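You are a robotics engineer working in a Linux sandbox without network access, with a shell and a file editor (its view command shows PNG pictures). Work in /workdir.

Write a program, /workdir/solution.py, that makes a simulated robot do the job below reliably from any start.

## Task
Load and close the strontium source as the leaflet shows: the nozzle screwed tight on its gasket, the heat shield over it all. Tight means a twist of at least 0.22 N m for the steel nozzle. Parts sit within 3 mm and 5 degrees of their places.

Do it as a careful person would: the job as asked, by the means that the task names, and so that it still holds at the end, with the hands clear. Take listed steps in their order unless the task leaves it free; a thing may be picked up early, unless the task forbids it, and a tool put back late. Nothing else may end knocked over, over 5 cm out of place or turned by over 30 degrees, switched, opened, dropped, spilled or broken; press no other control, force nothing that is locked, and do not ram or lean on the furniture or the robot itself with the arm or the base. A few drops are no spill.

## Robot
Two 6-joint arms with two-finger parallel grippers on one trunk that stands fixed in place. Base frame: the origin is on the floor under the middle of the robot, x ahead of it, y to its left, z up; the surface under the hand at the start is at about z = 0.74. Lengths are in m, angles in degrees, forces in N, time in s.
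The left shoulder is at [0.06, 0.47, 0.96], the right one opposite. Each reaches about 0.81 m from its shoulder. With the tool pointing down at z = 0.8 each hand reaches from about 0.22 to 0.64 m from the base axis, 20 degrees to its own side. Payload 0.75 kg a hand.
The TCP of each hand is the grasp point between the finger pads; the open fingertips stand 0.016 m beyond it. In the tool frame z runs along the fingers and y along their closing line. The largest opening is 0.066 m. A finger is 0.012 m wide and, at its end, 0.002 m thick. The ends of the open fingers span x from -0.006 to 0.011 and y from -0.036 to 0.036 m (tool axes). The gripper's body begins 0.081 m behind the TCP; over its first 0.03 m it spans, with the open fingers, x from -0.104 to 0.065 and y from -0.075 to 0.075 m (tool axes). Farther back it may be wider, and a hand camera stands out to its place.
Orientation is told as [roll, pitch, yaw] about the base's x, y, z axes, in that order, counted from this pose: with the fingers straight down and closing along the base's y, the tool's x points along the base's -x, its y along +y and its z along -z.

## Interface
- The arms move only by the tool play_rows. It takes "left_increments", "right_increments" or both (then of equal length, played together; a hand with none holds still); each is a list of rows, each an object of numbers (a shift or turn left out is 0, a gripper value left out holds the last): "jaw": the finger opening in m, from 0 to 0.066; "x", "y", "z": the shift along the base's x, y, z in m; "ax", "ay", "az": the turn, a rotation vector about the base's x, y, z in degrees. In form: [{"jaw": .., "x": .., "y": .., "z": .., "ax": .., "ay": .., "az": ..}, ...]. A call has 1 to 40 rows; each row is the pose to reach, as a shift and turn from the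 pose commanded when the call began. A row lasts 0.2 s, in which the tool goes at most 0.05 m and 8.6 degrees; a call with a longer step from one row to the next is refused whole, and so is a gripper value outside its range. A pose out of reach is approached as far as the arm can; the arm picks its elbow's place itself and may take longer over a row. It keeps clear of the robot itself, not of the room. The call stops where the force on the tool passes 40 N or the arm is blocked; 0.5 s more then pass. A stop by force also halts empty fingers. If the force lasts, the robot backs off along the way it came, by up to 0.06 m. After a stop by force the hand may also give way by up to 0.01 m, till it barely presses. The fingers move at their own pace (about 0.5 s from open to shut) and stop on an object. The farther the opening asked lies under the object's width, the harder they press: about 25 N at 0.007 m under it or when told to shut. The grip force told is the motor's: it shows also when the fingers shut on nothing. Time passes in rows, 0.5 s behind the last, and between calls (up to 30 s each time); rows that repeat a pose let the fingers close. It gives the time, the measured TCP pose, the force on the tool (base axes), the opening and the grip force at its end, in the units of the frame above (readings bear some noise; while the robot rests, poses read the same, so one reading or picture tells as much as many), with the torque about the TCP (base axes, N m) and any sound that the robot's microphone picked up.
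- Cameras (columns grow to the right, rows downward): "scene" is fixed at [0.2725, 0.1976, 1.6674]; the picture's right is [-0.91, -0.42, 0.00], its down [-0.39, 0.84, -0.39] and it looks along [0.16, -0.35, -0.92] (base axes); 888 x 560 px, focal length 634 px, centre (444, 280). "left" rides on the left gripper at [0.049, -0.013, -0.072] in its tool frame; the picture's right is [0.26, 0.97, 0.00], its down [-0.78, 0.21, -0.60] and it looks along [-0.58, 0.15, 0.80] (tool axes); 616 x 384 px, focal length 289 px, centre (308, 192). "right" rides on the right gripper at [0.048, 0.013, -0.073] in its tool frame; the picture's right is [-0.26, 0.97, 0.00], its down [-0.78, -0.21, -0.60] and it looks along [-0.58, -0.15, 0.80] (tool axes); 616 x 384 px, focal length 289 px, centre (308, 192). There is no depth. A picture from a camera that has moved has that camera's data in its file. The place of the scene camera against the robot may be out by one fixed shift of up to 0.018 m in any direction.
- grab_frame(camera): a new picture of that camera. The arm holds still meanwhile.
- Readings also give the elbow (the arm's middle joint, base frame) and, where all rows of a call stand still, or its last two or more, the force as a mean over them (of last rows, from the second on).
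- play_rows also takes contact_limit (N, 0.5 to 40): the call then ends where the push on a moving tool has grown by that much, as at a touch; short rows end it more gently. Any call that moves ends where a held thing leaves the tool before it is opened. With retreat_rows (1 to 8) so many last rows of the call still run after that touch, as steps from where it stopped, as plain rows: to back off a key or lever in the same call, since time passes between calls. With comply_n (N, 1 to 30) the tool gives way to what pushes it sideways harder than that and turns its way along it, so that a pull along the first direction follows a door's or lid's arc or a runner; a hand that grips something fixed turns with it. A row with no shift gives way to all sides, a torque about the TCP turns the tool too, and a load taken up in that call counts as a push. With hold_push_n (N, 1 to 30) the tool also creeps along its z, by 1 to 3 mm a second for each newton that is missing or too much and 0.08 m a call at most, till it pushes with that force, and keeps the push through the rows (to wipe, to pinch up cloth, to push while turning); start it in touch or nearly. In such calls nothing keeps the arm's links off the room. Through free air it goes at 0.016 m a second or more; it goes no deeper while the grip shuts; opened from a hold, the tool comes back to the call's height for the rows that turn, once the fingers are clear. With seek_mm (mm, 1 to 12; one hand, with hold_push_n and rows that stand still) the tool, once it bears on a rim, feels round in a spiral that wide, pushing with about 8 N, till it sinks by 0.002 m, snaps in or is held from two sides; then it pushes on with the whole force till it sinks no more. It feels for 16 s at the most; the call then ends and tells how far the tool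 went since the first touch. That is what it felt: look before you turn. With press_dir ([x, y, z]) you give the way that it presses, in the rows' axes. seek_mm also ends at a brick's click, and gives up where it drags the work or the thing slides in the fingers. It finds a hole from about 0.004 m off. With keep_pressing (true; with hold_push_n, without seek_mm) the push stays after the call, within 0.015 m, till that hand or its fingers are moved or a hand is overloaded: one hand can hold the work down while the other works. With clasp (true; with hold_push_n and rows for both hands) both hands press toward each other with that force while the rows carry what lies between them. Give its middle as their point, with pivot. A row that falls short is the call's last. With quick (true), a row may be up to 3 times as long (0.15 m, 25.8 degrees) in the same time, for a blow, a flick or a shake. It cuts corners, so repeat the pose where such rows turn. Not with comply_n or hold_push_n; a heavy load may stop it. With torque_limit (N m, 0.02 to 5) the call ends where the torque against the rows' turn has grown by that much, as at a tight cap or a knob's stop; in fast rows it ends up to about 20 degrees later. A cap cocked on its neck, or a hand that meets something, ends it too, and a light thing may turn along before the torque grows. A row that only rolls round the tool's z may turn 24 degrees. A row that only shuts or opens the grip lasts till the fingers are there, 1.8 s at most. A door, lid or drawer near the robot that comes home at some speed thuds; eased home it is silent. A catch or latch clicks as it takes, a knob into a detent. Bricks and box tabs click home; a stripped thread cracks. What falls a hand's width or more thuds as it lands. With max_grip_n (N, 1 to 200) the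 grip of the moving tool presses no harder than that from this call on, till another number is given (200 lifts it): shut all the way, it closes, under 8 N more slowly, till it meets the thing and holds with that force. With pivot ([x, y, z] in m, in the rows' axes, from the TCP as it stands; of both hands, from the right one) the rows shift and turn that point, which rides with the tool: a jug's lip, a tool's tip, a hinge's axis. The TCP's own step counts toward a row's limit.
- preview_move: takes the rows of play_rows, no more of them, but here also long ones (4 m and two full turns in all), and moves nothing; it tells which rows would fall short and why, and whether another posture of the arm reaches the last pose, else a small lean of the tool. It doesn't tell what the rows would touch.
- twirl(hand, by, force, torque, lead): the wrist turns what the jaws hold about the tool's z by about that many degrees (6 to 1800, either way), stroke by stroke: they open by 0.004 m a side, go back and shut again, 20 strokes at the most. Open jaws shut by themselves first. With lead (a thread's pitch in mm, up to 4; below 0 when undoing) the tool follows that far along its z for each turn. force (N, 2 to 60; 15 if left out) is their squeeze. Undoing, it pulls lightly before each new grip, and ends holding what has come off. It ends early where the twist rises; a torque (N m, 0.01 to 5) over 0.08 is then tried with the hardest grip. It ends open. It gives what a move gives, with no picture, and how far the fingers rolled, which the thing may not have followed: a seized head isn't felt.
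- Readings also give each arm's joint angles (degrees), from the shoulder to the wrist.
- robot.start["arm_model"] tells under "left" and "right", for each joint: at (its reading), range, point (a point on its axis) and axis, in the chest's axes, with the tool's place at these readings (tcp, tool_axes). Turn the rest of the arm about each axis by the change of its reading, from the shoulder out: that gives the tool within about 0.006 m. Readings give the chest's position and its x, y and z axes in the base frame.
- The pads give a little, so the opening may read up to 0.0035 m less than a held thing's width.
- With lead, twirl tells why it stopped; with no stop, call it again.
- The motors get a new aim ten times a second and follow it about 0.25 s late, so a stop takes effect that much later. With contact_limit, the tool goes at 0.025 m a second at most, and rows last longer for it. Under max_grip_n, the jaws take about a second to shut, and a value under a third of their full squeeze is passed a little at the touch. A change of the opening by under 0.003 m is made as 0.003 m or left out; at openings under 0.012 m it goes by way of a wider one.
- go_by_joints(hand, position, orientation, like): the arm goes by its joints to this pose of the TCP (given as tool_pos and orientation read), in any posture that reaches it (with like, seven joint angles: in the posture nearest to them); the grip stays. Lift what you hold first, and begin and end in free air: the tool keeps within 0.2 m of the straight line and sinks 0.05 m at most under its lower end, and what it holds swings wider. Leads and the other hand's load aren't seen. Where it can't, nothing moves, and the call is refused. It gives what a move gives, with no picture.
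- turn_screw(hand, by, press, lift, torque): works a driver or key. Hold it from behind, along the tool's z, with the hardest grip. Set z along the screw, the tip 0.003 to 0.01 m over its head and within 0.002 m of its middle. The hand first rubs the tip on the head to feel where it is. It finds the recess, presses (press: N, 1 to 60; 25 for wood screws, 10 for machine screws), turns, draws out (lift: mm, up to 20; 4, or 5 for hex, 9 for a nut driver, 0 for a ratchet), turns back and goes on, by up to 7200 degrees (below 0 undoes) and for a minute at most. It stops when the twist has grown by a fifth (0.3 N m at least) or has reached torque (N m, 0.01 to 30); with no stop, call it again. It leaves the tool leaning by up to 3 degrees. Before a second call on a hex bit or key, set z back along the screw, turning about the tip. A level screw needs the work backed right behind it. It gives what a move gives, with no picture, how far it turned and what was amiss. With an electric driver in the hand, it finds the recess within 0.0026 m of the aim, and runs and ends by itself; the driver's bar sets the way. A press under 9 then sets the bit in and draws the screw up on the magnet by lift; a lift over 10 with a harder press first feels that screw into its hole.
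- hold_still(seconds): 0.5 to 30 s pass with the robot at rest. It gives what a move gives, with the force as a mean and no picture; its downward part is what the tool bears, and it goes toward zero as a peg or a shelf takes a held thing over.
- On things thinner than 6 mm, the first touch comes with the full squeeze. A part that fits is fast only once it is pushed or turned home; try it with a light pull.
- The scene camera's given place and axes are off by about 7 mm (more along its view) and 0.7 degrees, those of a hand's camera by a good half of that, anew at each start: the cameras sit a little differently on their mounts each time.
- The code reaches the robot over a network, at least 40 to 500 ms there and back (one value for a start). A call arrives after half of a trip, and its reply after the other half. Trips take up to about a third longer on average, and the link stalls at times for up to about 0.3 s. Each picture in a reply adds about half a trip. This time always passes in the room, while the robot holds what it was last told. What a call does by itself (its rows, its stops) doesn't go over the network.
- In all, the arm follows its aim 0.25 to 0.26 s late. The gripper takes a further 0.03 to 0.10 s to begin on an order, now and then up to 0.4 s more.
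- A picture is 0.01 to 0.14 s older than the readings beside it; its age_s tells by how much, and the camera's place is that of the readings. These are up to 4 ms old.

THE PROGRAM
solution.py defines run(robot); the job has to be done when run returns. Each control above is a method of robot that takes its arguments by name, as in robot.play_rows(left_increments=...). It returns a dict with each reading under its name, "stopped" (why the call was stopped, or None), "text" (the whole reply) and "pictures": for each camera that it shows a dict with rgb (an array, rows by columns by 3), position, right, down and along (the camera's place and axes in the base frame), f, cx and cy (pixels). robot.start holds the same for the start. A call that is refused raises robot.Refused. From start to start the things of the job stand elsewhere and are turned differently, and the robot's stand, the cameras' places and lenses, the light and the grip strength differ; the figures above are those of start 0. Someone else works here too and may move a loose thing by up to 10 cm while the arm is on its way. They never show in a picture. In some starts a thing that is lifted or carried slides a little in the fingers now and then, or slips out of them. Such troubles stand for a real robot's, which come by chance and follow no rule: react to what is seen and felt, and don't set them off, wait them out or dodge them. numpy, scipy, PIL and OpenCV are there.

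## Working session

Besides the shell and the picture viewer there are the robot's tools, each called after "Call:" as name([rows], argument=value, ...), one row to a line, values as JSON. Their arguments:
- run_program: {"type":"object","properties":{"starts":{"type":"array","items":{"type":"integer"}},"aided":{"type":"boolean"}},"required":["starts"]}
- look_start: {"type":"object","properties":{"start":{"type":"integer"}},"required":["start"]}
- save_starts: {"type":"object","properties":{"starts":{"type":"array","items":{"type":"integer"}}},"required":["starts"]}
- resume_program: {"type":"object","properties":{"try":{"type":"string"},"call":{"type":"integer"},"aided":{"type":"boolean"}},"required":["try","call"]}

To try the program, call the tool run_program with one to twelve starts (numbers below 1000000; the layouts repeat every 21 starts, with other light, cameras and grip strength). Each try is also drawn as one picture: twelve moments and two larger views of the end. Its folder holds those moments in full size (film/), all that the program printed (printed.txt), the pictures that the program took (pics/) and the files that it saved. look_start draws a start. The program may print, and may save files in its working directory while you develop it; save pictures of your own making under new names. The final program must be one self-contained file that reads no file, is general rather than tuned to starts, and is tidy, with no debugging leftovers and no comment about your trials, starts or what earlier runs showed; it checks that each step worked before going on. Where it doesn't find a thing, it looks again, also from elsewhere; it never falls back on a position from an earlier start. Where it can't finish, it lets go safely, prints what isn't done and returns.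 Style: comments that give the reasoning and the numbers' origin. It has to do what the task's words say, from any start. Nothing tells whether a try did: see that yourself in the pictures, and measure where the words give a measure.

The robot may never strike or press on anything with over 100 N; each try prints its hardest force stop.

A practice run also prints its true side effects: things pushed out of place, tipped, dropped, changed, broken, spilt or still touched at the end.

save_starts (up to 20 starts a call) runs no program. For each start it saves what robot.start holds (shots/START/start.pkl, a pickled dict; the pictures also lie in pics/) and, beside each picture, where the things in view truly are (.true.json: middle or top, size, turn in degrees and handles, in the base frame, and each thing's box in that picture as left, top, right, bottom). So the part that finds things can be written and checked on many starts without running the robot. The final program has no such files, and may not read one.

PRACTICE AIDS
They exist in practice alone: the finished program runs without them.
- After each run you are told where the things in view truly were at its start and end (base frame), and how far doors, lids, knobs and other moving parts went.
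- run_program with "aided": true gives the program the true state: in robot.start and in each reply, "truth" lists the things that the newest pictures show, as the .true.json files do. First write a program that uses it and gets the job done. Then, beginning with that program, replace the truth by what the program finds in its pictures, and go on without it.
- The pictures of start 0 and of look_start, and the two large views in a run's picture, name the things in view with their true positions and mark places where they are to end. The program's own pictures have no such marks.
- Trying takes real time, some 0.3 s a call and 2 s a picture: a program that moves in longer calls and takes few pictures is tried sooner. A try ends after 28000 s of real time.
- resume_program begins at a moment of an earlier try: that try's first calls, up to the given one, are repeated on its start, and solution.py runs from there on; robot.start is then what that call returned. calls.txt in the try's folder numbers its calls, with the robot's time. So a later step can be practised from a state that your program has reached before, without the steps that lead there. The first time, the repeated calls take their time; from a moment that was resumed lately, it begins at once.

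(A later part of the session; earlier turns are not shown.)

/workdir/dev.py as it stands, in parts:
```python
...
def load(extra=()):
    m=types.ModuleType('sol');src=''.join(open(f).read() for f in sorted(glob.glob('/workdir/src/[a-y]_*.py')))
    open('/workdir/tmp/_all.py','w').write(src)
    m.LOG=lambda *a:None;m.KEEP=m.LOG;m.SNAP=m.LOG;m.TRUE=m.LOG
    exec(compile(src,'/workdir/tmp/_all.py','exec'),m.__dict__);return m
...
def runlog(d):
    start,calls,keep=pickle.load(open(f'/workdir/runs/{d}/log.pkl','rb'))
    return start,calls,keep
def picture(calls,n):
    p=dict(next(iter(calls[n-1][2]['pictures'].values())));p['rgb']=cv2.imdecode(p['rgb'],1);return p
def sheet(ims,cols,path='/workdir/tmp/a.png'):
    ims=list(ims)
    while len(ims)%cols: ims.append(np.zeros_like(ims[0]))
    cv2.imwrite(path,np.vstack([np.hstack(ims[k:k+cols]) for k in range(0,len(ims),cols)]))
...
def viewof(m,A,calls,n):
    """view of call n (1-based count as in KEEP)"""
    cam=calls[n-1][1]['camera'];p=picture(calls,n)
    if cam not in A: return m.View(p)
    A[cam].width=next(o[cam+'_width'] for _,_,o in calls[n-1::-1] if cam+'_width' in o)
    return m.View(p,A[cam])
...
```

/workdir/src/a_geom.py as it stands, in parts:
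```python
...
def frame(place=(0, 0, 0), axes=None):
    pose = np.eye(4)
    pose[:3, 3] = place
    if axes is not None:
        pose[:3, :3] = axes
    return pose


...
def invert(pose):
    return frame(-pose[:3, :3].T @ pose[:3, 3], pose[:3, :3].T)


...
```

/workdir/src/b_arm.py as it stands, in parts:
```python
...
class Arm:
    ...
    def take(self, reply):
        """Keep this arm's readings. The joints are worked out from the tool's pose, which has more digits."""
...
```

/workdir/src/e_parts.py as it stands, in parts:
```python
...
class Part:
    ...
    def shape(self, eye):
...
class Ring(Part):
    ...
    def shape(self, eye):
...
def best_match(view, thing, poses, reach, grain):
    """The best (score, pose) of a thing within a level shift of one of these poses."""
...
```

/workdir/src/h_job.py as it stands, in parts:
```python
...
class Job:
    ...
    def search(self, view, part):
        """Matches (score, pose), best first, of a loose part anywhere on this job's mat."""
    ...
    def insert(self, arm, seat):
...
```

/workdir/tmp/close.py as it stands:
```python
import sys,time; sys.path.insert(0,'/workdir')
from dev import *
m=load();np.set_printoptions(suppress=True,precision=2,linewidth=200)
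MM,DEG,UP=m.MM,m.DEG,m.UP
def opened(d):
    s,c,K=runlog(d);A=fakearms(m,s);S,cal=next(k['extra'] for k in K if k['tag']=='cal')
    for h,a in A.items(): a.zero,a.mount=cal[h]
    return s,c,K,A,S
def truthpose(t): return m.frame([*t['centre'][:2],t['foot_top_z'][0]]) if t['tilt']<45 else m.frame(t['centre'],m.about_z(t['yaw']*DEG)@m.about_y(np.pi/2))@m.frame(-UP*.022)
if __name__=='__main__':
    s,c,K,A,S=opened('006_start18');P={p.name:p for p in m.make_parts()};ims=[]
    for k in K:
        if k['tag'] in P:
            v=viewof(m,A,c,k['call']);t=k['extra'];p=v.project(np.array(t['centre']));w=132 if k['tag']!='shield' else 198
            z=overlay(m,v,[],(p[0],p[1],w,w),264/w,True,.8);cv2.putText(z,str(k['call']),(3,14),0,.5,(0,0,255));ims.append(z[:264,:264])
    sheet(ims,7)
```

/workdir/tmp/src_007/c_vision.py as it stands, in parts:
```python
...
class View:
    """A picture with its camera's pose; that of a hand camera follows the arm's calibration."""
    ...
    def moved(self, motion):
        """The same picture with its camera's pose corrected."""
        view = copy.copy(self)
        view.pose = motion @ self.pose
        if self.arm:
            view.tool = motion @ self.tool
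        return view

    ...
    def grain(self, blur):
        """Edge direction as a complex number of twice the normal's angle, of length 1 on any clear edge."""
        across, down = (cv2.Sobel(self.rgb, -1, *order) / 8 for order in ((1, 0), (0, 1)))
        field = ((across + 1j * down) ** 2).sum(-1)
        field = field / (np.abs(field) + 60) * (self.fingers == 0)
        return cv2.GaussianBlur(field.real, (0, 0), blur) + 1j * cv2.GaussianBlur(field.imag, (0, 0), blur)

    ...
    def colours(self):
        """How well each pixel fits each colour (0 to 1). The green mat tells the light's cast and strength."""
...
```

```bash
cd /workdir && cat tmp/show.py dev.py && cat src/c_vision.py
```

```text
import sys; sys.path.insert(0,'/workdir/tmp')
from close import *
import pickle
def state(d,call=10**9):
    s,c,K=runlog(d);A=fakearms(m,s)
    st=pickle.loads([k for k in K if k['tag']=='state' and k['call']<=call][-1]['extra'])
    for a,x in zip(A.values(),st['arms']): a.zero,a.mount=x['zero'],x['mount']
    return s,c,K,A,st
if __name__=='__main__':
    d,lo,hi=sys.argv[1],int(sys.argv[2]),int(sys.argv[3]);w=int(sys.argv[4]) if len(sys.argv)>4 else 130;cols=int(sys.argv[5]) if len(sys.argv)>5 else 5
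    s,c,K,A,st=state(d);P={p.name:p for p in m.make_parts()};ims=[];size=1300//cols
    for k in K:
        if k['tag'] in('held','sight','seated') and lo<=k['call']<=hi:
            n=max(i+1 for i in range(k['call']) if c[i][0]=='grab_frame' and c[i][1]['camera']==k['arm'])
            v=viewof(m,A,c,n);v=v.moved(k['pose']@m.invert(v.pose));p=P[k['extra'][0]];pose=k['extra'][1];q=v.project(p.middle(pose))
            z=overlay(m,v,[(p.shape,pose)] if len(sys.argv)<7 else [],(q[0],q[1],w,w),size/w+1e-6,False,.8)[:size,:size].copy();cv2.putText(z,'%d %s'%(n,k['arm']),(3,14),0,.5,(0,0,255));ims.append(z)
    sheet(ims,cols)
import sys,glob,pickle,types
def load(extra=()):
    m=types.ModuleType('sol');src=''.join(open(f).read() for f in sorted(glob.glob('/workdir/src/[a-y]_*.py')))
    open('/workdir/tmp/_all.py','w').write(src)
    m.LOG=lambda *a:None;m.KEEP=m.LOG;m.SNAP=m.LOG;m.TRUE=m.LOG
    exec(compile(src,'/workdir/tmp/_all.py','exec'),m.__dict__);return m
import cv2,numpy as np
def runlog(d):
    start,calls,keep=pickle.load(open(f'/workdir/runs/{d}/log.pkl','rb'))
    return start,calls,keep
def picture(calls,n):
    p=dict(next(iter(calls[n-1][2]['pictures'].values())));p['rgb']=cv2.imdecode(p['rgb'],1);return p
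def sheet(ims,cols,path='/workdir/tmp/a.png'):
    ims=list(ims)
    while len(ims)%cols: ims.append(np.zeros_like(ims[0]))
    cv2.imwrite(path,np.vstack([np.hstack(ims[k:k+cols]) for k in range(0,len(ims),cols)]))
class _R: pass
def fakearms(m,start):
    r=_R();r.start=start;return {n:m.Arm(r,n) for n in m.SIDE}
def viewof(m,A,calls,n):
    """view of call n (1-based count as in KEEP)"""
    cam=calls[n-1][1]['camera'];p=picture(calls,n)
    if cam not in A: return m.View(p)
    A[cam].width=next(o[cam+'_width'] for _,_,o in calls[n-1::-1] if cam+'_width' in o)
    return m.View(p,A[cam])
def overlay(m,v,items,box=None,zoom=2,mask=False,gamma=1.):
    """items: (shape,pose) ; box=(cx,cy,w,h)"""
    im=(np.clip(v.rgb[...,::-1]/255,0,1)**gamma*255).astype(np.uint8)
    if mask: im[(v.fingers>0)&(cv2.erode(v.fingers,np.ones((3,3),np.uint8))==0)]=(255,0,255)
    cx,cy,w,h=box or (im.shape[1]/2,im.shape[0]/2,im.shape[1],im.shape[0]);x0,y0=int(cx-w/2),int(cy-h/2)
    z=cv2.warpAffine(im,np.array([[zoom,0,(.5-x0)*zoom-.5],[0,zoom,(.5-y0)*zoom-.5]],float),(int(w*zoom),int(h*zoom)),flags=cv2.INTER_CUBIC)
    for k,(sh,P) in enumerate(items):
        for p in m.outline(v,sh,P)[1]: cv2.circle(z,tuple(np.round((p+.5-[x0,y0])*zoom-.5).astype(int).tolist()),1,[(255,255,0),(0,255,255),(255,0,255)][k%3],-1)
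    return z


# ------------------------------------------------------------------ vision

# A finger in the tool frame, with y counted from its inner face; fitted to hand-camera pictures at several
# openings. Its outline there is made of three straight edges (start, direction, length, way out): the ridge
# on the camera's side, the tip and the far edge of the inner face. Two convex pieces cover all of it.
FINGER_EDGES = [((9.6, 2.3, 13.5), (0.2, 0.43, -1), 20, (0.3, 1, 0.3)), ((1, 0, 15.1), (1, 0, 0), 7, (0, 0, 1)),
                ((-1, 0.1, 13.5), (-0.35, 0.1, -1), 34, (-1, 0, 0))]
FINGER_PIECES = [np.array(piece) * MM for piece in (
    [(0, 0, 15.1), (9.3, 0, 15.1), (9.3, 1.9, 15.1), (0, 1.9, 15.1),
     (22, 6, -50), (22, 30, -50), (-23, 6, -50), (-23, 30, -50)],
    [(x, y, z) for x, z in ((18, -30), (26, -42), (29, -52), (25, -62), (-25, -62)) for y in (6, 33)])]


class View:
    """A picture with its camera's pose; that of a hand camera follows the arm's calibration."""

    def __init__(self, picture, arm=None):
        self.rgb = cv2.GaussianBlur(np.asarray(picture["rgb"], np.float32), (0, 0), 0.6)
        self.focal = picture["f"]
        # The given centre counts from the picture's corner, an index from the first pixel's middle.
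        self.centre = np.array([picture["cx"], picture["cy"]]) - 0.5
        self.size = np.array(self.rgb.shape[1::-1])
        self.pose = frame(picture["position"], Rotation.from_matrix(
            np.array([picture["right"], picture["down"], picture["along"]]).T).as_matrix())
        self.arm = arm
        self.screens = []                        # functions that tell which points other things hide from an eye
        self.fingers = np.zeros(self.rgb.shape[:2], np.uint8)
        self.maps = {}                           # the colours, worked out once for all copies of the view
        if arm:
            self.joints, self.width = inverse(arm.name, self.pose @ invert(arm.given_mount)), arm.width
            self.refresh()

    def refresh(self):
        """Take over the arm's present calibration, and mask its fingers."""
        self.tool = self.arm.pose_at(self.joints)
        self.pose = self.tool @ self.arm.mount
        self.fingers[:] = 0
        for bit, side in ((1, -1), (2, 1)):
            mask = np.zeros_like(self.fingers)
            for piece in FINGER_PIECES:
                corners = self.project(carry(self.tool, (piece + [0, self.width / 2, 0]) * [1, side, 1]))
                cv2.fillConvexPoly(mask, cv2.convexHull(np.round(corners).astype(np.int32)), bit)
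            self.fingers |= cv2.dilate(mask, np.ones((5, 5), np.uint8))

    def moved(self, motion):
        """The same picture with its camera's pose corrected."""
        view = copy.copy(self)
        view.pose = motion @ self.pose
        if self.arm:
            view.tool = motion @ self.tool
        return view

    @property
    def eye(self):
        return self.pose[:3, 3]

    def project(self, points):
        seen = (np.asarray(points) - self.eye) @ self.pose[:3, :3]
        return seen[..., :2] / np.maximum(seen[..., 2:], 1e-3) * self.focal + self.centre

    def ray(self, pixels):
        flat = (np.asarray(pixels, float) - self.centre) / self.focal
        return np.concatenate([flat, np.ones_like(flat[..., :1])], -1) @ self.pose[:3, :3].T

    def on_level(self, pixels, height):
        ray = self.ray(pixels)
        return self.eye + ray * ((height - self.eye[2]) / np.minimum(ray[..., 2:], -1e-3))

    def shows(self, points):
        """Which points lie in the picture and not behind a finger or a screen."""
        pixels = self.project(points)
        clear = ((pixels > 3) & (pixels < self.size - 4)).all(-1)
        if self.arm:
            covered = self.pick(pixels, self.fingers)
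            across = carry(invert(self.tool), points)[..., 1]
            for bit, side in ((1, -1), (2, 1)):
                outside = np.maximum(side * across, side * self.arm.mount[1, 3]) > self.width / 2
                clear &= ~(outside & (covered & bit > 0))
        for hides in self.screens:
            clear &= ~hides(points, self.eye)
        return clear

    def sample(self, pixels, image=None):
        image = self.rgb if image is None else image
        where = [pixels[..., 1], pixels[..., 0]]
        if image.ndim == 2:
            return map_coordinates(image, where, order=1, mode="nearest")
        return np.stack([self.sample(pixels, image[..., k]) for k in range(image.shape[2])], -1)

    def pick(self, pixels, image):
        """The nearest pixels' values, zero outside the picture."""
        index = np.clip(pixels + 0.5, 0, self.size - 1).astype(np.int32)
        return image[index[..., 1], index[..., 0]] * (np.abs(pixels - index).max(-1) < 1)

    def grain(self, blur):
        """Edge direction as a complex number of twice the normal's angle, of length 1 on any clear edge."""
        across, down = (cv2.Sobel(self.rgb, -1, *order) / 8 for order in ((1, 0), (0, 1)))
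        field = ((across + 1j * down) ** 2).sum(-1)
        field = field / (np.abs(field) + 60) * (self.fingers == 0)
        return cv2.GaussianBlur(field.real, (0, 0), blur) + 1j * cv2.GaussianBlur(field.imag, (0, 0), blur)

    @property
    def colours(self):
        """How well each pixel fits each colour (0 to 1). The green mat tells the light's cast and strength."""
        if self.maps:
            return self.maps
        red, green, blue = np.moveaxis(np.log(self.rgb + 4), -1, 0)
        warmth, blueness = red - green, blue - green
        mat = (warmth < min(np.percentile(warmth, 4) + 0.12, -0.03)) & (blueness < -0.05) & (green > 3.7)
        if mat.sum() < 500:
            mat = warmth <= np.percentile(warmth, 4)
        # In white light the mat has 0.3 less red and 0.25 less blue than green, on this log scale.
        warmth, blueness = warmth - np.median(warmth[mat]) - 0.3, blueness - np.median(blueness[mat]) - 0.25
        light = green - np.median(green[mat])

        def ramp(value, zero, one):
            return np.clip((value - zero) / (one - zero), 0, 1)

        bare = ramp(warmth, -0.2, -0.1)
        grey = bare * ramp(warmth, 0.3, 0.15) * ramp(blueness, -0.6, -0.4)
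        maps = {"bare": bare, "red": ramp(warmth, 0.3, 0.7) * ramp(blueness + 0.3 * warmth, -0.3, -0.1),
                "copper": ramp(warmth, 0.1, 0.25) * ramp(blueness + 0.3 * warmth, -0.05, -0.2),
                "brass": ramp(warmth, -0.15, 0) * ramp(blueness, -0.4, -0.65), "white": grey * ramp(light, -0.1, 0.3),
                "steel": grey * ramp(light, -0.6, -0.25), "olive": grey * ramp(light, -0.55, -0.15),
                "black": grey * ramp(light, -0.1, -0.4)}
        self.maps.update({colour: fit * (self.fingers == 0) for colour, fit in maps.items()})
        return self.maps


# How the colour changes across an edge, going outward. ANY takes whichever change is strongest.
ANY = (0.0, 0.0, 0.0)
DARK = (0.58, 0.58, 0.58)
BRIGHT = (-0.58, -0.58, -0.58)
WARM = (-1.0, 0.5, 0.5)


def edge(points, along, outward, change):
    """Samples of an edge, a row each: place, direction of the edge, way out of the thing, colour change."""
    return np.hstack([np.broadcast_to(part, np.shape(points)) for part in (points, along, outward, change)])


def circle(centre, radius, count, change=ANY):
    angle = (np.arange(count) + 0.5) * 2 * np.pi / count
    out = np.c_[np.cos(angle), np.sin(angle), np.zeros(count)]
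    return edge(np.asarray(centre) + radius * out, np.cross(UP, out), out, change)


def flanks(eye, radius, low, high, count, change=ANY):
    """The two lines where the sight grazes an upright cylinder."""
    if norm(eye[:2]) < radius * 1.05:
        return np.zeros((0, 12))
    heights = (low + (high - low) * (np.arange(count) + 0.5) / count)[:, None] * UP
    outs = [level(bearing(eye) + side * np.arccos(radius / norm(eye[:2]))) for side in (-1, 1)]
    return np.vstack([edge(heights + radius * out, UP, out, change) for out in outs])


def behind(points, eye, radius, low, high, centre=(0, 0)):
    """Which points an upright cylinder hides from the eye."""
    sight = eye - points
    start = points[..., :2] - centre
    rise = np.where(np.abs(sight[..., 2]) < 1e-9, 1e-9, sight[..., 2])
    ends = np.clip([(low - points[..., 2]) / rise, (high - points[..., 2]) / rise], 0, 1)
    first, last = ends.min(0), ends.max(0)
    nearest = np.clip(-(start * sight[..., :2]).sum(-1) / ((sight[..., :2] ** 2).sum(-1) + 1e-12), first, last)
    return (last > first + 1e-4) & (norm(start + nearest[..., None] * sight[..., :2]) < radius)


def outline(view, shape, pose):
    """A shape's visible edge samples in a view: points in the base frame, pixels, outward normals, changes."""
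    rows = shape(carry(invert(pose), view.eye))
    points = carry(pose, rows[:, :3])
    pixels = view.project(points)
    along = unit(view.project(points + rows[:, 3:6] @ pose[:3, :3].T * 1e-4) - pixels)
    normals = np.c_[along[:, 1], -along[:, 0]]
    out = view.project(points + rows[:, 6:9] @ pose[:3, :3].T * 1e-4) - pixels
    normals *= np.where((out * normals).sum(1) < 0, -1, 1)[:, None]
    keep = view.shows(points)
    return points[keep], pixels[keep], normals[keep], rows[keep, 9:]


def find_edges(view, pixels, normals, changes, reach):
    """How far along its normal each sample's edge lies (pixels), and whether there is one."""
    steps = np.arange(-reach - 1, reach + 1.01, 0.5)
    colours = view.sample(pixels[:, None] + steps[:, None] * normals[:, None])
    slope, steps = colours[:, 2:] - colours[:, :-2], steps[1:-1]
    score = np.where(changes.any(1)[:, None], (slope * changes[:, None]).sum(-1), norm(slope))
    peak = np.zeros_like(score)
    peak[:, 1:-1] = score[:, 1:-1] * (score[:, 1:-1] >= np.maximum(score[:, 2:], score[:, :-2]))
    best = np.clip((peak * np.exp(-0.5 * (steps / reach) ** 2)).argmax(1), 1, len(steps) - 2)
    index = np.arange(len(pixels))
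    before, top, after = (score[index, best + k] for k in (-1, 0, 1))
    offset = steps[best] + 0.25 * (before - after) / np.minimum(before - 2 * top + after, -1e-6)
    return offset, peak[index, best] > 5      # grain alone changes by less than 5 grey levels a pixel


def edge_scores(view, shape, pose, shifts, grain):
    """For each shift of the pose, how well the picture's edges run along the shape's (about 0 to 1)."""
    points, _, normals, _ = outline(view, shape, pose)
    if not len(points):
        return np.zeros(len(shifts))
    facing = (normals[:, 0] - 1j * normals[:, 1]) ** 2
    return np.concatenate([(view.pick(view.project(points + part[:, None]), grain) * facing).real.mean(1)
                           for part in np.array_split(shifts, len(shifts) // 2000 + 1)])


def peaks(places, scores, apart, count):
    """The indices of the best scores whose places lie well apart."""
    scores, best = np.array(scores), []
    while len(best) < count and np.isfinite(scores.max()):
        best.append(scores.argmax())
        scores[norm(places - places[best[-1]]) < apart] = -np.inf
    return best


def grid(radius, step):
    """Level shifts that fill a disc."""
    line = np.arange(-np.ceil(radius / step), np.ceil(radius / step) + 1) * step
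    shifts = np.stack(np.meshgrid(line, line, [0.0]), -1).reshape(-1, 3)
    return shifts[norm(shifts) <= radius + 1e-9]


class Fit:
    """A fitted pose, its information matrix, and the share of the shape's edges found where they belong."""

    def __init__(self, pose, information, share, count):
        self.pose, self.information, self.share, self.count = pose, information, share, count

    @property
    def place(self):
        return self.pose[:3, 3]


def fit_shape(views, shape, pose, spread, reaches=(6, 4, 3, 2, 2), expected=None):
    """Move a shape until its edges lie on those of the pictures.

    spread: how far each of the six parts of the pose may be from the expected pose (one sigma).
    """
    expected = pose if expected is None else expected
    prior = np.diag(1 / np.square(spread)) if np.ndim(spread) == 1 else np.linalg.inv(spread)
    for reach in reaches:
        slopes, offsets, total = [np.zeros((0, 6))], [np.zeros(0)], 0
        for view in views:
            points, pixels, normals, changes = outline(view, shape, pose)
            if len(points):
                offset, found = find_edges(view, pixels, normals, changes, reach)
                pull = np.stack([((view.project(points + step) - pixels) * normals).sum(1)
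                                 for step in np.eye(3) * 1e-5], 1) / 1e-5
                slopes.append(np.hstack([pull, np.cross(points - pose[:3, 3], pull)])[found])
                offsets.append(offset[found])
                total += len(points)
        slope, offset = np.vstack(slopes), np.concatenate(offsets)
        # Neighbouring samples share their errors, so each counts as if it were a pixel or more off.
        sigma, step, away = max(1.0, reach / 2), np.zeros(6), gap(expected, pose)
        for scale in (reach, reach / 2, reach / 4, reach / 4, reach / 4):
            weight = 1 / (1 + ((offset - slope @ step) / scale) ** 2) / sigma ** 2
            information = slope.T * weight @ slope
            step = np.linalg.solve(information + prior, slope.T * weight @ offset - prior @ away)
        pose = nudged(pose, step)
    good = (np.abs(offset - slope @ step) < 0.8).sum()
    return Fit(pose, information, good / max(total, 1), total)


def finger_shape(width):
    rows = []
    for start, direction, length, outward in FINGER_EDGES:
        points = (np.array(start) + np.outer(np.linspace(0, length, 4 + length // 2), direction)) * MM + [0, width / 2, 0]
        for mirror in ([1, -1, 1], [1, 1, 1]):
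            rows.append(edge(points * mirror, unit(np.multiply(direction, mirror)), np.multiply(outward, mirror), ANY))
    return lambda eye: np.vstack(rows)


def fit_fingers(view, search):
    """Fit the empty fingers in a hand camera's view; the fit's pose is the tool's."""
    bare, shape, pose = copy.copy(view), finger_shape(view.width), view.tool
    bare.fingers = np.zeros_like(view.fingers)
    if search:
        # A camera sits up to 9 mm across its line of sight and 16 mm along it from its given place.
        shifts = np.vstack([grid(10 * MM, 0.8 * MM) + depth * MM * UP for depth in range(-16, 17)]) @ view.pose[:3, :3].T
        pose = shifted(pose, shifts[edge_scores(bare, shape, pose, shifts, bare.grain(1.5)).argmax()])
    return fit_shape([bare], shape, pose, [2 * MM] * 3 + [0.4 * DEG] * 3, (4, 3, 2, 2))


# ------------------------------------------------------------------ source
# Sizes measured in calibrated hand-camera pictures. The source's frame lies in the middle of the
# copper body's top face, its y axis through the two heater holes.

BODY_RADIUS, BODY_HEIGHT, BODY_TOP = 35 * MM, 36.3 * MM, TABLE + 74 * MM
NECK_RADIUS, NECK_HEIGHT, BORE_RADIUS = 13.35 * MM, 14.2 * MM, 9.2 * MM
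HOLES = np.array([[0, -27.25, 0], [0, 27.25, 0]]) * MM
FLANGE_RADIUS, PLATE_RADIUS, PLATE_HEIGHT = 51.5 * MM, 85 * MM, 16 * MM
DOTS = np.array([46 * MM * level(k * np.pi / 4) - BODY_HEIGHT * UP for k in range(8)])


def source_shape(eye, marks=True):
    """The source's edges; without its marks (holes and dots) it looks the same however it is turned."""
    foot = circle(-BODY_HEIGHT * UP, BODY_RADIUS, 50, WARM)
    flange = np.vstack([circle(-BODY_HEIGHT * UP, FLANGE_RADIUS, 40)] + [circle(dot, 3 * MM, 8, DARK) for dot in DOTS if marks])
    rows = np.vstack([circle((0, 0, 0), BODY_RADIUS, 60), foot[((eye - foot[:, :3]) * foot[:, 6:9]).sum(1) > 0],
                      flanks(eye, BODY_RADIUS, -BODY_HEIGHT, 0, 6, WARM),
                      flange[~behind(flange[:, :3], eye, BODY_RADIUS + 1.5 * MM, -BODY_HEIGHT, 0)]]
                     + [circle(hole, 4.05 * MM, 10, DARK) for hole in HOLES if marks])
    rows = rows[~behind(rows[:, :3], eye, NECK_RADIUS + 1.5 * MM, 0, NECK_HEIGHT)]
    return np.vstack([rows, circle(NECK_HEIGHT * UP, NECK_RADIUS, 24), circle(NECK_HEIGHT * UP, BORE_RADIUS, 18, DARK)])


def plain_source_shape(eye):
    return source_shape(eye, marks=False)


def source_turn(view, pose):
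    """Turn the source's pose about its axis until the two holes and the flange's dots fall on dark spots."""
    grey = view.rgb.mean(-1)
    size = 3 * MM / norm(pose[:3, 3] - view.eye) * view.focal
    spots = cv2.GaussianBlur(grey, (0, 0), size * 0.5) - cv2.GaussianBlur(grey, (0, 0), size * 1.5)

    def darkness(angle):
        turned = pose @ frame(axes=about_z(angle))
        eye, marks = carry(invert(turned), view.eye), np.vstack([HOLES, HOLES, DOTS])
        marks = marks[~behind(marks, eye, BODY_RADIUS, -BODY_HEIGHT, 0) & ~behind(marks, eye, NECK_RADIUS, 0, NECK_HEIGHT)]
        return view.sample(view.project(carry(turned, marks)), spots).sum()

    return pose @ frame(axes=about_z(min(np.arange(-90, 90, 1.5) * DEG, key=darkness)))


def first_source_fit(view, pose):
    """Fit the source in a view whose camera may still be centimetres and several degrees off."""
    sight = pose[:3, 3] - view.eye
    across = grid(0.06, 0.008 * norm(sight)) @ view.pose[:3, :3].T
    shifts = np.vstack([across + sight * farther for farther in np.arange(-0.15, 0.16, 0.03)])
    scores = edge_scores(view, plain_source_shape, pose, shifts, view.grain(2.0))
    fits = []
    for index in peaks(shifts, scores, 0.008, 8):
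        start = fit_shape([view], plain_source_shape, shifted(pose, shifts[index]), [0.01] * 3 + [4 * DEG] * 3,
                          (6, 5, 4, 3)).pose
        fits.append(fit_shape([view], source_shape, source_turn(view, start), [0.01] * 3 + [5 * DEG] * 3))
    return max(fits, key=lambda fit: fit.share)


def source_from_above(view):
    """Find the source in the scene picture, anywhere that the hands can work."""
    red, green, blue = np.moveaxis(view.rgb, -1, 0)
    copper = np.clip((red - green) / (red + 20) / 0.25, 0, 1) * np.clip(((red - blue) / (red + 20) - 0.3) / 0.2, 0, 1)
    grain, best = view.grain(1.0), []
    for tile in grid(0.3, 0.08) + [0.47, 0, BODY_TOP]:
        shifts = grid(0.06, 2 * MM)
        scores = edge_scores(view, plain_source_shape, frame(tile), shifts, grain)
        ring = circle(tile, 25 * MM, 16)[:, :3]
        scores += 0.3 * view.pick(view.project(ring + shifts[:, None]), copper).mean(1)
        best.append((scores.max(), tile + shifts[scores.argmax()]))
    score, place = max(best, key=lambda found: found[0])
    return source_turn(view, frame(place)), score
```

```bash
cd /workdir && python3 tmp/show.py 010_start2 190 192 200 3 && cp tmp/a.png tmp/a1.png && python3 tmp/show.py 010_start16 186 200 200 4 && cp tmp/a.png tmp/a2.png && python3 - <<'E'
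import cv2,numpy as np
a=cv2.imread('tmp/a1.png');b=cv2.imread('tmp/a2.png');w=max(a.shape[1],b.shape[1])
f=lambda i:np.pad(i,((0,0),(0,w-i.shape[1]),(0,0)))
cv2.imwrite('tmp/a.png',np.vstack([f(a),f(b)]))
E
```

```text
(no output)
```

View /workdir/tmp/a.png

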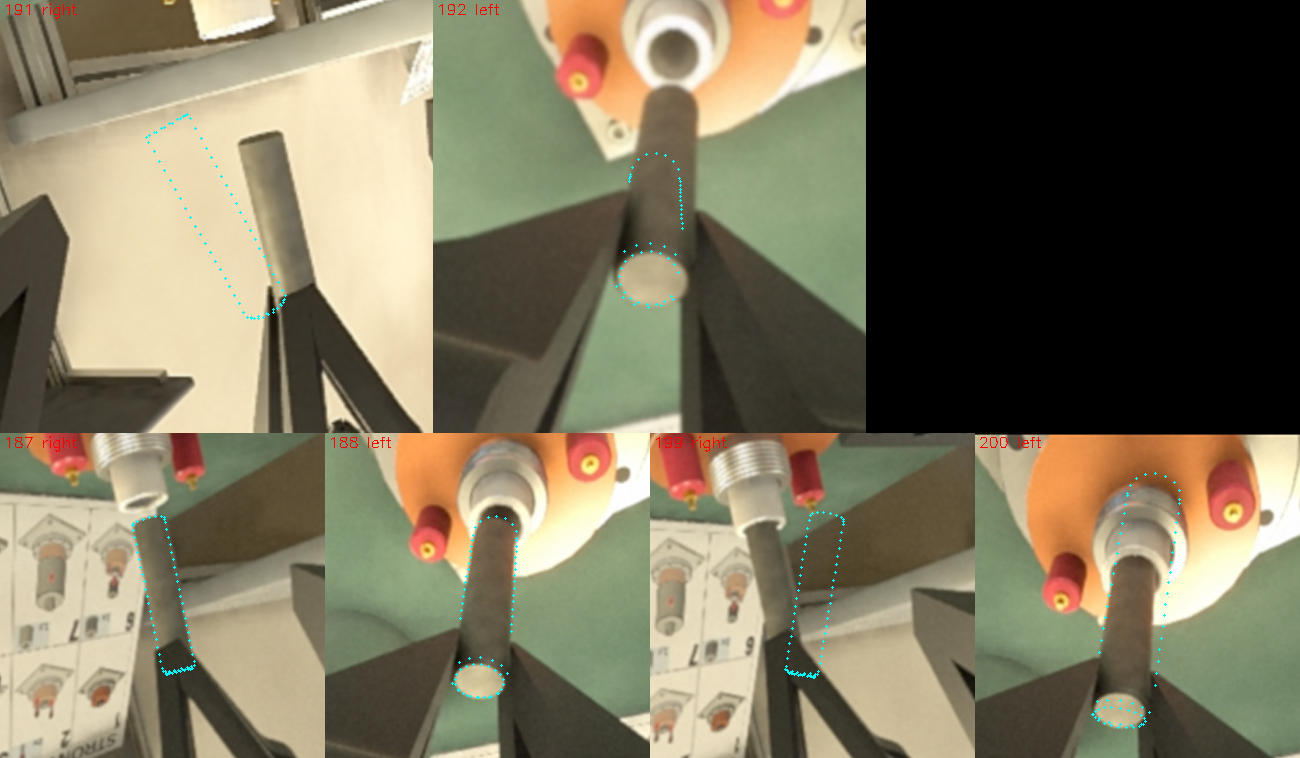

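```bash
cd /workdir && python3 - <<'E'
from dev import *
import re,collections
for d in ['010_start4','010_start6','010_start14']:
    s,c,K=runlog(d)
    print(d,[k for k in c[100][2].keys()] if d=='010_start4' else '')
    for i,(n,k,o) in enumerate(c):
        t=o.get('text','')
        for l in t.split('\n'):
            if re.search('sound|hear|thud|click|crack',l): print(i+1,l[:200])
E
python3 tmp/show.py 010_start11 108 112 300 4 && cp tmp/a.png tmp/a1.png && python3 tmp/show.py 010_start14 340 350 300 4 && cp tmp/a.png tmp/a2.png && python3 tmp/show.py 010_start6 326 350 160 4 x && python3 - <<'E'
import cv2,numpy as np
L=[cv2.imread('tmp/%s.png'%n) for n in('a1','a2','a')];w=max(a.shape[1] for a in L)
f=lambda i:np.pad(i,((0,0),(0,w-i.shape[1]),(0,0)))
cv2.imwrite('tmp/a.png',np.vstack([f(a) for a in L]))
E
cat src/z_exp4.py | head -12 | cut -c1-200
```

```text
010_start4 ['stopped', 'text', 'time', 'left_tool_pos', 'left_orientation', 'left_wrist_force', 'left_wrist_torque', 'left_width', 'left_finger_force', 'left_joint angles', 'left_elbow', 'right_tool_pos', 'right_orientation', 'right_wrist_force', 'right_wrist_torque', 'right_width', 'right_finger_force', 'right_joint angles', 'right_elbow', "left joints allow a turn about the tool's z of", 'chest position', 'chest axes', 'truth', 'pictures']
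010_start6 
010_start14 


def servo(arm,goal,point,ff,gain,step,light):
    way=np.sign(np.linalg.solve(jacobian(arm.name,arm.joints),np.r_[-UP,0,0,0]))*[0,1,1,0,1,0]
    errs=[];extra=0
    for k in range(40):
        tip=carry(arm.pose,point);off=(goal-tip)*[1,1,0];over=tip[2]-goal[2];errs.append([*(off[:2]/MM),over/MM])
        if over<-3*MM: break
        down=step if (over>2.5*MM or over<0.5*MM or norm(off)<.3*MM) else .15*step
        J=jacobian(arm.name,arm.joints+arm.zero);T=J[:3]+np.cross(J[3:].T,tip-arm.pose[:3,3]).T
        side=gain*off*min(1,1*MM/norm(off))
        if light:
```

View /workdir/tmp/a.png

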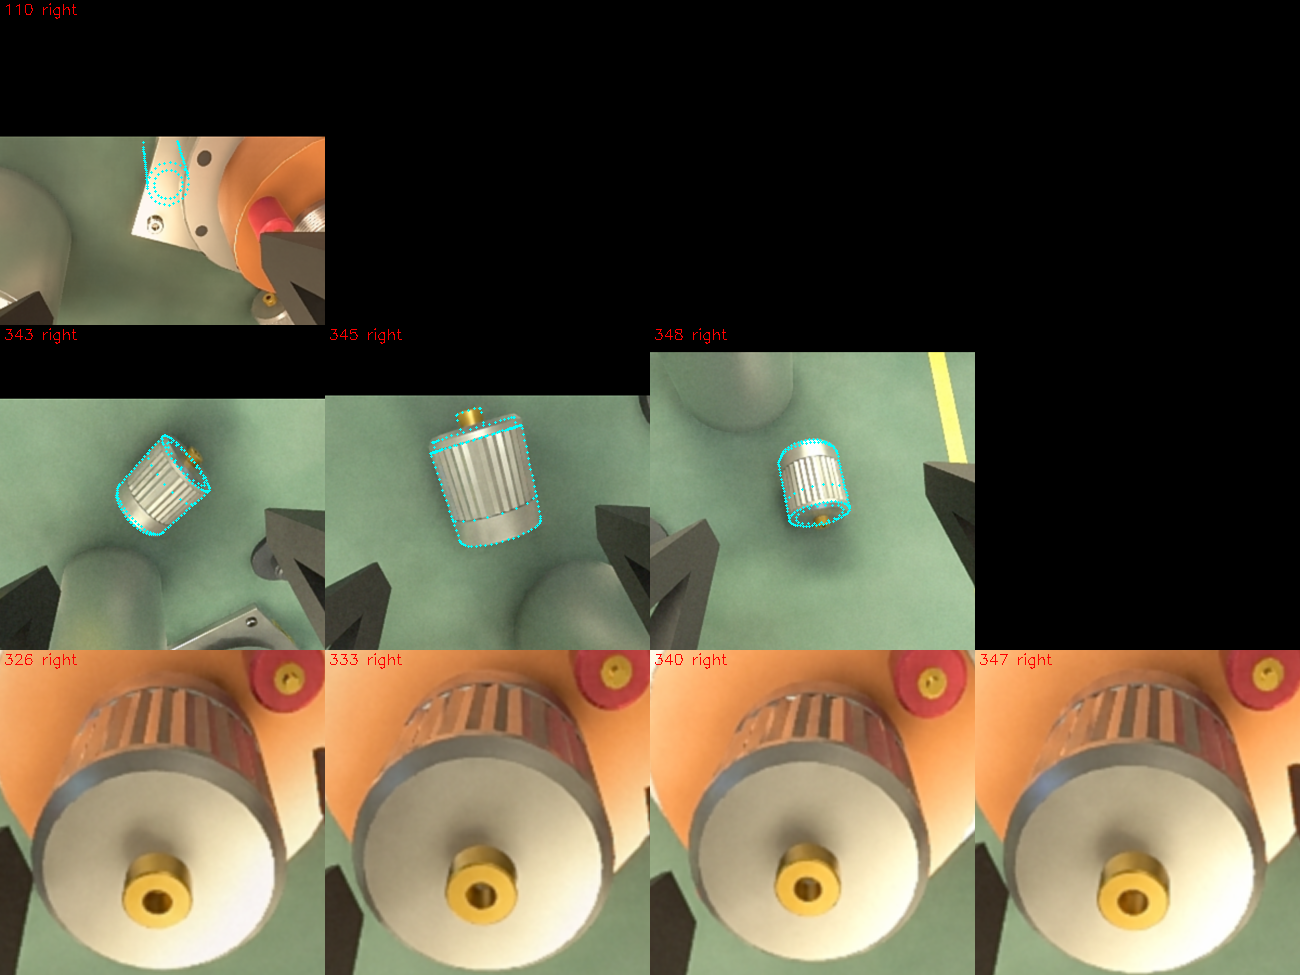

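```bash
cd /workdir && grep "survey\|==\|scene err" runs/010_start11/log.txt; ls runs/010_start11/pics | grep scene | grep png; cat tmp/close.py | head -40; python3 - <<'E'
from dev import *
s,c,K=runlog('010_start11')
ims=[]
for n in (30,107):
    n=next(i+1 for i in range(n-1,len(c)) if c[i][0]=='grab_frame' and c[i][1]['camera']=='scene')
    ims.append(picture(c,n)['rgb'][...,::-1][100:450,150:800])
sheet(ims,2)
print(c[100][2]['text'])
E
```

```text
[3]    survey shield [ 570. -127.  740.] tilt 0 score 0.68
[3]    survey gasket [ 334. -109.  758.] tilt 0 score 0.92
[3]    survey first heater [441. -90. 740.] tilt 0 score 0.65
[3]    survey second heater [532. 204. 740.] tilt 0 score 0.58
[3]    survey slug [357. 140. 744.] tilt 0 score 0.50
[3]    survey crucible [524. -42. 740.] tilt 0 score 0.25
[3]    survey nozzle [585.  95. 757.] tilt 90 score 0.57
[29] scene error [-13.4635   7.7534  -0.    ]
[29] == first heater
[30]    survey shield [ 557. -119.  740.] tilt 0 score 0.68
[30]    survey gasket [ 320. -101.  758.] tilt 0 score 0.92
[30]    survey first heater [428. -83. 740.] tilt 0 score 0.66
[30]    survey second heater [519. 211. 740.] tilt 0 score 0.58
[30]    survey slug [343. 148. 744.] tilt 0 score 0.49
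[30]    survey crucible [512. -35. 740.] tilt 0 score 0.26
[30]    survey nozzle [572. 103. 757.] tilt 90 score 0.57
[65] == second heater
[105] == crucible
000_scene.png
004_scene.png
039_scene.png
086_scene.png
132_scene.png
137_scene.png
138_scene.png
import sys,time; sys.path.insert(0,'/workdir')
from dev import *
m=load();np.set_printoptions(suppress=True,precision=2,linewidth=200)
MM,DEG,UP=m.MM,m.DEG,m.UP
def opened(d):
    s,c,K=runlog(d);A=fakearms(m,s);S,cal=next(k['extra'] for k in K if k['tag']=='cal')
    for h,a in A.items(): a.zero,a.mount=cal[h]
    return s,c,K,A,S
def truthpose(t): return m.frame([*t['centre'][:2],t['foot_top_z'][0]]) if t['tilt']<45 else m.frame(t['centre'],m.about_z(t['yaw']*DEG)@m.about_y(np.pi/2))@m.frame(-UP*.022)
if __name__=='__main__':
    s,c,K,A,S=opened('006_start18');P={p.name:p for p in m.make_parts()};ims=[]
    for k in K:
        if k['tag'] in P:
            v=viewof(m,A,c,k['call']);t=k['extra'];p=v.project(np.array(t['centre']));w=132 if k['tag']!='shield' else 198
            z=overlay(m,v,[],(p[0],p[1],w,w),264/w,True,.8);cv2.putText(z,str(k['call']),(3,14),0,.5,(0,0,255));ims.append(z[:264,:264])
    sheet(ims,7)
time: 195.6
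left_tool_pos: [0.475, 0.0399, 0.8511]
left_orientation: [-0.4, -17.7, -65.6]
left_wrist_force: [-6.0, 5.3, 4.4]
left_mean force: [-6.16, 5.7, 3.9]
left_wrist_torque: [0.22, 0.21, -0.04]
left_width: 0.0109
left_finger_force: 14.6
left_joint angles: [43.7, 45.1, 0.0, 61.9, 8.2, 56.9, -25.5]
left_elbow: [0.2441, 0.2939, 1.1289]
right_tool_pos: [0.3871, 0.0029, 0.8575]
right_orientation: [5.9, -59.7, 19.6]
right_wrist_force: [-0.9, -1.4, 1.3]
right_mean force: [-0.77, -1.26, 1.5]
right_wrist_torque: [-0.01, -0.04, -0.04]
right_width: 0.0657
right_finger_force: 0.1
right_joint angles: [66.5, 35.1, 0.0, 100.3, -101.8, 34.7, 130.6]
right_elbow: [0.1481, -0.2669, 1.1711]
left joints allow a turn about the tool's z of: [150.0, -200.0]
chest position: [-0.0, 0.0002, 0.96]
chest axes: [[1.0, 0.0, 0.0], [0.0, 1.0, 0.0], [0.0, 0.0, 1.0]]
```

View /workdir/tmp/a.png

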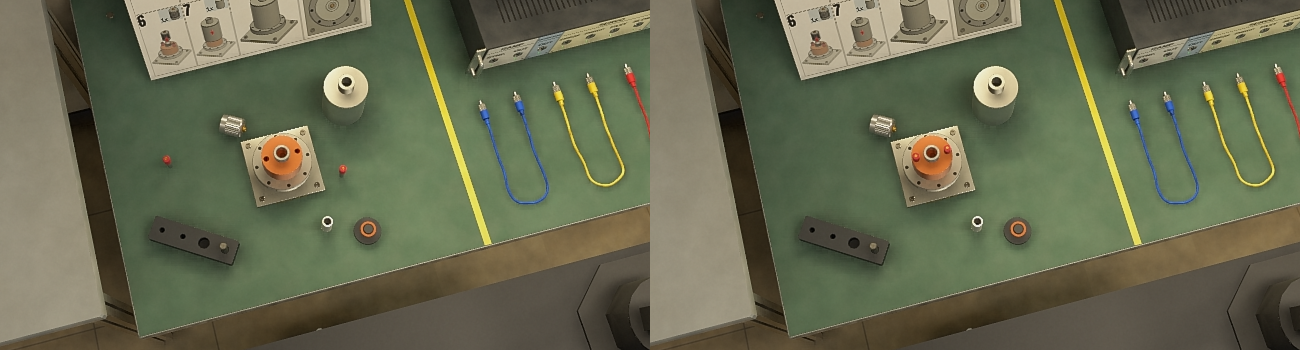

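```bash
cd /workdir && ls tmp/*.py | tr '\n' ' '; ls runs | tr '\n' ' '; cat > tmp/rp.py <<'E'
"""Rebuild a Job at a call of a logged run (state from the last snapshot)."""
import sys,time; sys.path.insert(0,'/workdir')
from dev import *
m=load();np.set_printoptions(suppress=True,precision=2,linewidth=200)
MM,DEG,UP=m.MM,m.DEG,m.UP
class R: pass
def restore(m,J,st):
    P={p.name:p for p in J.parts}
    for a,x in zip(J.arms,st['arms']):
        for k in('zero','aim','jaw','mount','given_mount','hold'): setattr(a,k,x[k])
        vars(a.friction).update(x['fr']);a.part=P.get(x['part'])
    for p,x in zip(J.parts,st['parts']): vars(p).update(x)
    J.room.source,J.room.leaflet,J.scene_error=st['source'],st['leaflet'],st['err']
    J.room.stands={P[k]:v for k,v in st['stands'].items()};J.seated=[P[k] for k in st['seated']]
def job_at(s,c,K,call):
    r=R();r.start=s;J=m.Job(r)
    S=[k for k in K if k['tag']=='state'];S=[k for k in S if k['call']<=call] or S[:1]
    restore(m,J,pickle.loads(S[-1]['extra']))
    o=next(o for _,_,o in c[call-1::-1] if 'left_width' in o)
    for a in J.arms: a.take(o)
    J.A={a.name:a for a in J.arms};J.P={p.name:p for p in J.parts}
    return J
def kept_view(J,c,k):
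    n=max(i+1 for i in range(k['call']) if c[i][0]=='grab_frame' and c[i][1]['camera']==k['arm'])
    v=viewof(m,J.A,c,n);J.A[k['arm']].joints=v.joints.copy();return v.moved(k['pose']@m.invert(v.pose))
def truths(c,call,part):
    return [t for x in c[max(call-2,0):call] for t in x[2].get('truth',[]) if t['name'].endswith(part.name.split()[-1]) and 'centre' in t][::-1]
def world_off(J):
    y=J.room.source[1,3];return np.array([.475,min([.165,.065,.015,-.085,-.035,.115,-.135,-.185,.215],key=lambda v:abs(v-y)),.8145])-J.room.source[:3,3]
RUNS=sorted(f.split('/')[-2] for f in glob.glob('/workdir/runs/0[1-9]*/log.pkl')+glob.glob('/workdir/runs/007*/log.pkl'))
E
cat > tmp/t_sc1.py <<'E'
from rp import *
s,c,K=runlog('010_start11');J=job_at(s,c,K,107);n=next(i+1 for i in range(106,len(c)) if c[i][0]=='grab_frame' and c[i][1]['camera']=='scene')
v=m.View(picture(c,n)).moved(m.frame(J.scene_error));p=J.crucible
for sc,P in J.search(v,p): print(round(sc,2),P[:3,3]/MM)
print(m.best_match(v,p,[m.frame([.35,-.032,.74])],.012,v.grain(1.)))
ims=[np.dstack([v.colours[k][270:380,420:560]*255]*3).astype(np.uint8) for k in('white','bare','steel')]+[v.rgb[270:380,420:560,::-1].astype(np.uint8)]
sheet([cv2.resize(i,None,fx=2.3,fy=2.3) for i in ims],4)
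E
cd tmp && python3 t_sc1.py
```

```text
tmp/_all.py tmp/ba.py tmp/ba2.py tmp/close.py tmp/col.py tmp/dims.py tmp/dims2.py tmp/dims3.py tmp/e3.py tmp/e4.py tmp/e5.py tmp/fing.py tmp/fing2.py tmp/g.py tmp/grav.py tmp/kin.py tmp/lag.py tmp/ld.py tmp/ld2.py tmp/ld3.py tmp/lead.py tmp/lead2.py tmp/lead3.py tmp/lead4.py tmp/off.py tmp/plans.py tmp/plot.py tmp/rec.py tmp/recal.py tmp/recal2.py tmp/settle.py tmp/show.py tmp/srcpos.py tmp/surv.py tmp/t1.py tmp/t2.py tmp/t3.py tmp/tri.py tmp/v1.py 003_start2 004_start0 004_start2 005_start11 005_start14 005_start18 005_start2 006_start13 006_start18 007_start11 007_start14 007_start16 007_start2 007_start4 007_start6 008_start4 009_start4 010_start11 010_start14 010_start16 010_start2 010_start4 010_start6 0.28 [511.79 -35.25 740.  ]
0.27 [511.79 -35.25 740.  ]
0.12 [ 700.04 -200.37  740.  ]
0.1 [695.29 202.38 740.  ]
-0.06 [511.79 -29.62 740.  ]
-0.16 [677.91 194.25 740.  ]
(np.float64(0.6889299804319068), array([[ 1.  ,  0.  ,  0.  ,  0.34],
       [ 0.  ,  1.  ,  0.  , -0.03],
       [ 0.  ,  0.  ,  1.  ,  0.74],
       [ 0.  ,  0.  ,  0.  ,  1.  ]]))
```

View /workdir/tmp/a.png

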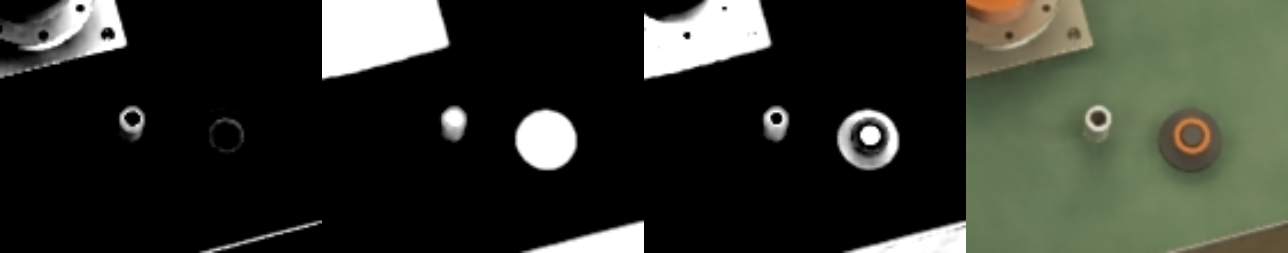

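```bash
cd /workdir && cat tmp/surv.py; ls shots/3 shots/3/pics; python3 -c "
import json;d=json.load(open('shots/3/pics/000_scene.true.json'));print(str(d)[:900])"
```

```text
import sys,json; sys.path.insert(0,'/workdir/tmp')
from close import *
R={}
for i in range(int(sys.argv[1]),40,2):
    s=pickle.load(open(f'shots/{i}/start.pkl','rb'));v=m.View(s['pictures']['scene']);J=m.Job(types.SimpleNamespace(start=s));room=J.room
    T=[t for t in json.load(open(f'shots/{i}/pics/000_scene.true.json'))['things'] if 'centre' in t]
    room.source,sc=m.source_from_above(v)
    if sc<.5: continue
    room.leaflet=m.find_leaflet(v,room.source)[1];t0=time.time();J.survey(v);out=[]
    B=np.vstack([m.arm_balls(a,a.joints,.066) for a in J.arms]);B[:,3]+=.01
    for p in J.parts:
        ts=[t for t in T if t['name'].endswith(p.name.split()[-1])];vis=[t for t in ts if not m.behind_balls(B,np.array([t['centre']]),v.eye)[0]]
        d=min([m.norm((np.array(t['centre'])-m.carry(p.pose,p.length/2*UP))[:2]) for t in ts],default=9) if p.pose is not None else 9
        fl=''
        if p is J.nozzle and d<.035: fl='a%d'%(m.wrap(m.bearing(p.pose[:3,2])-ts[0]['yaw']*DEG)/DEG)
        out.append('%s %s'%(p.name[:3],('%.2f%s'%(p.score,fl) if d<.035 else ('WRONG%.2f'%p.score if p.pose is not None else 'MISS')+('' if len(vis)>=1+('heater' in p.name) else '(hid)'))))
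    print(i,' | '.join(out),'%.1fs'%(time.time()-t0))
shots/3:
pics
start.pkl

shots/3/pics:
000_left.json
000_left.png
000_left.true.json
000_right.json
000_right.png
000_right.true.json
000_scene.json
000_scene.png
000_scene.true.json
{'time_s': 0.0, 'things': [{'name': 'cartridge heater', 'centre': [0.529, 0.082, 0.763], 'size': [0.012, 0.012, 0.047], 'yaw': -161.0, 'tilt': 0, 'foot_top_z': [0.74, 0.787], 'box': [433, 205, 440, 222]}, {'name': 'cartridge heater', 'centre': [0.49, 0.061, 0.763], 'size': [0.012, 0.012, 0.047], 'yaw': -168.0, 'tilt': 0, 'foot_top_z': [0.74, 0.787], 'box': [421, 228, 429, 245]}, {'name': 'white crucible', 'centre': [0.569, 0.175, 0.764], 'size': [0.018, 0.018, 0.047], 'yaw': 93.0, 'tilt': 0, 'foot_top_z': [0.74, 0.787], 'box': [418, 151, 429, 173]}, {'name': 'strontium slug', 'centre': [0.389, 0.068, 0.771], 'size': [0.012, 0.012, 0.054], 'yaw': -52.0, 'tilt': 0, 'foot_top_z': [0.744, 0.798]}, {'name': 'nozzle gasket', 'centre': [0.341, -0.073, 0.759], 'size': [0.027, 0.027, 0.002], 'yaw': -52.0, 'tilt': 0, 'foot_top_z': [0.758, 0.76], 'box': [389, 347, 406, 364]}, {'name': 'heat shield'
```

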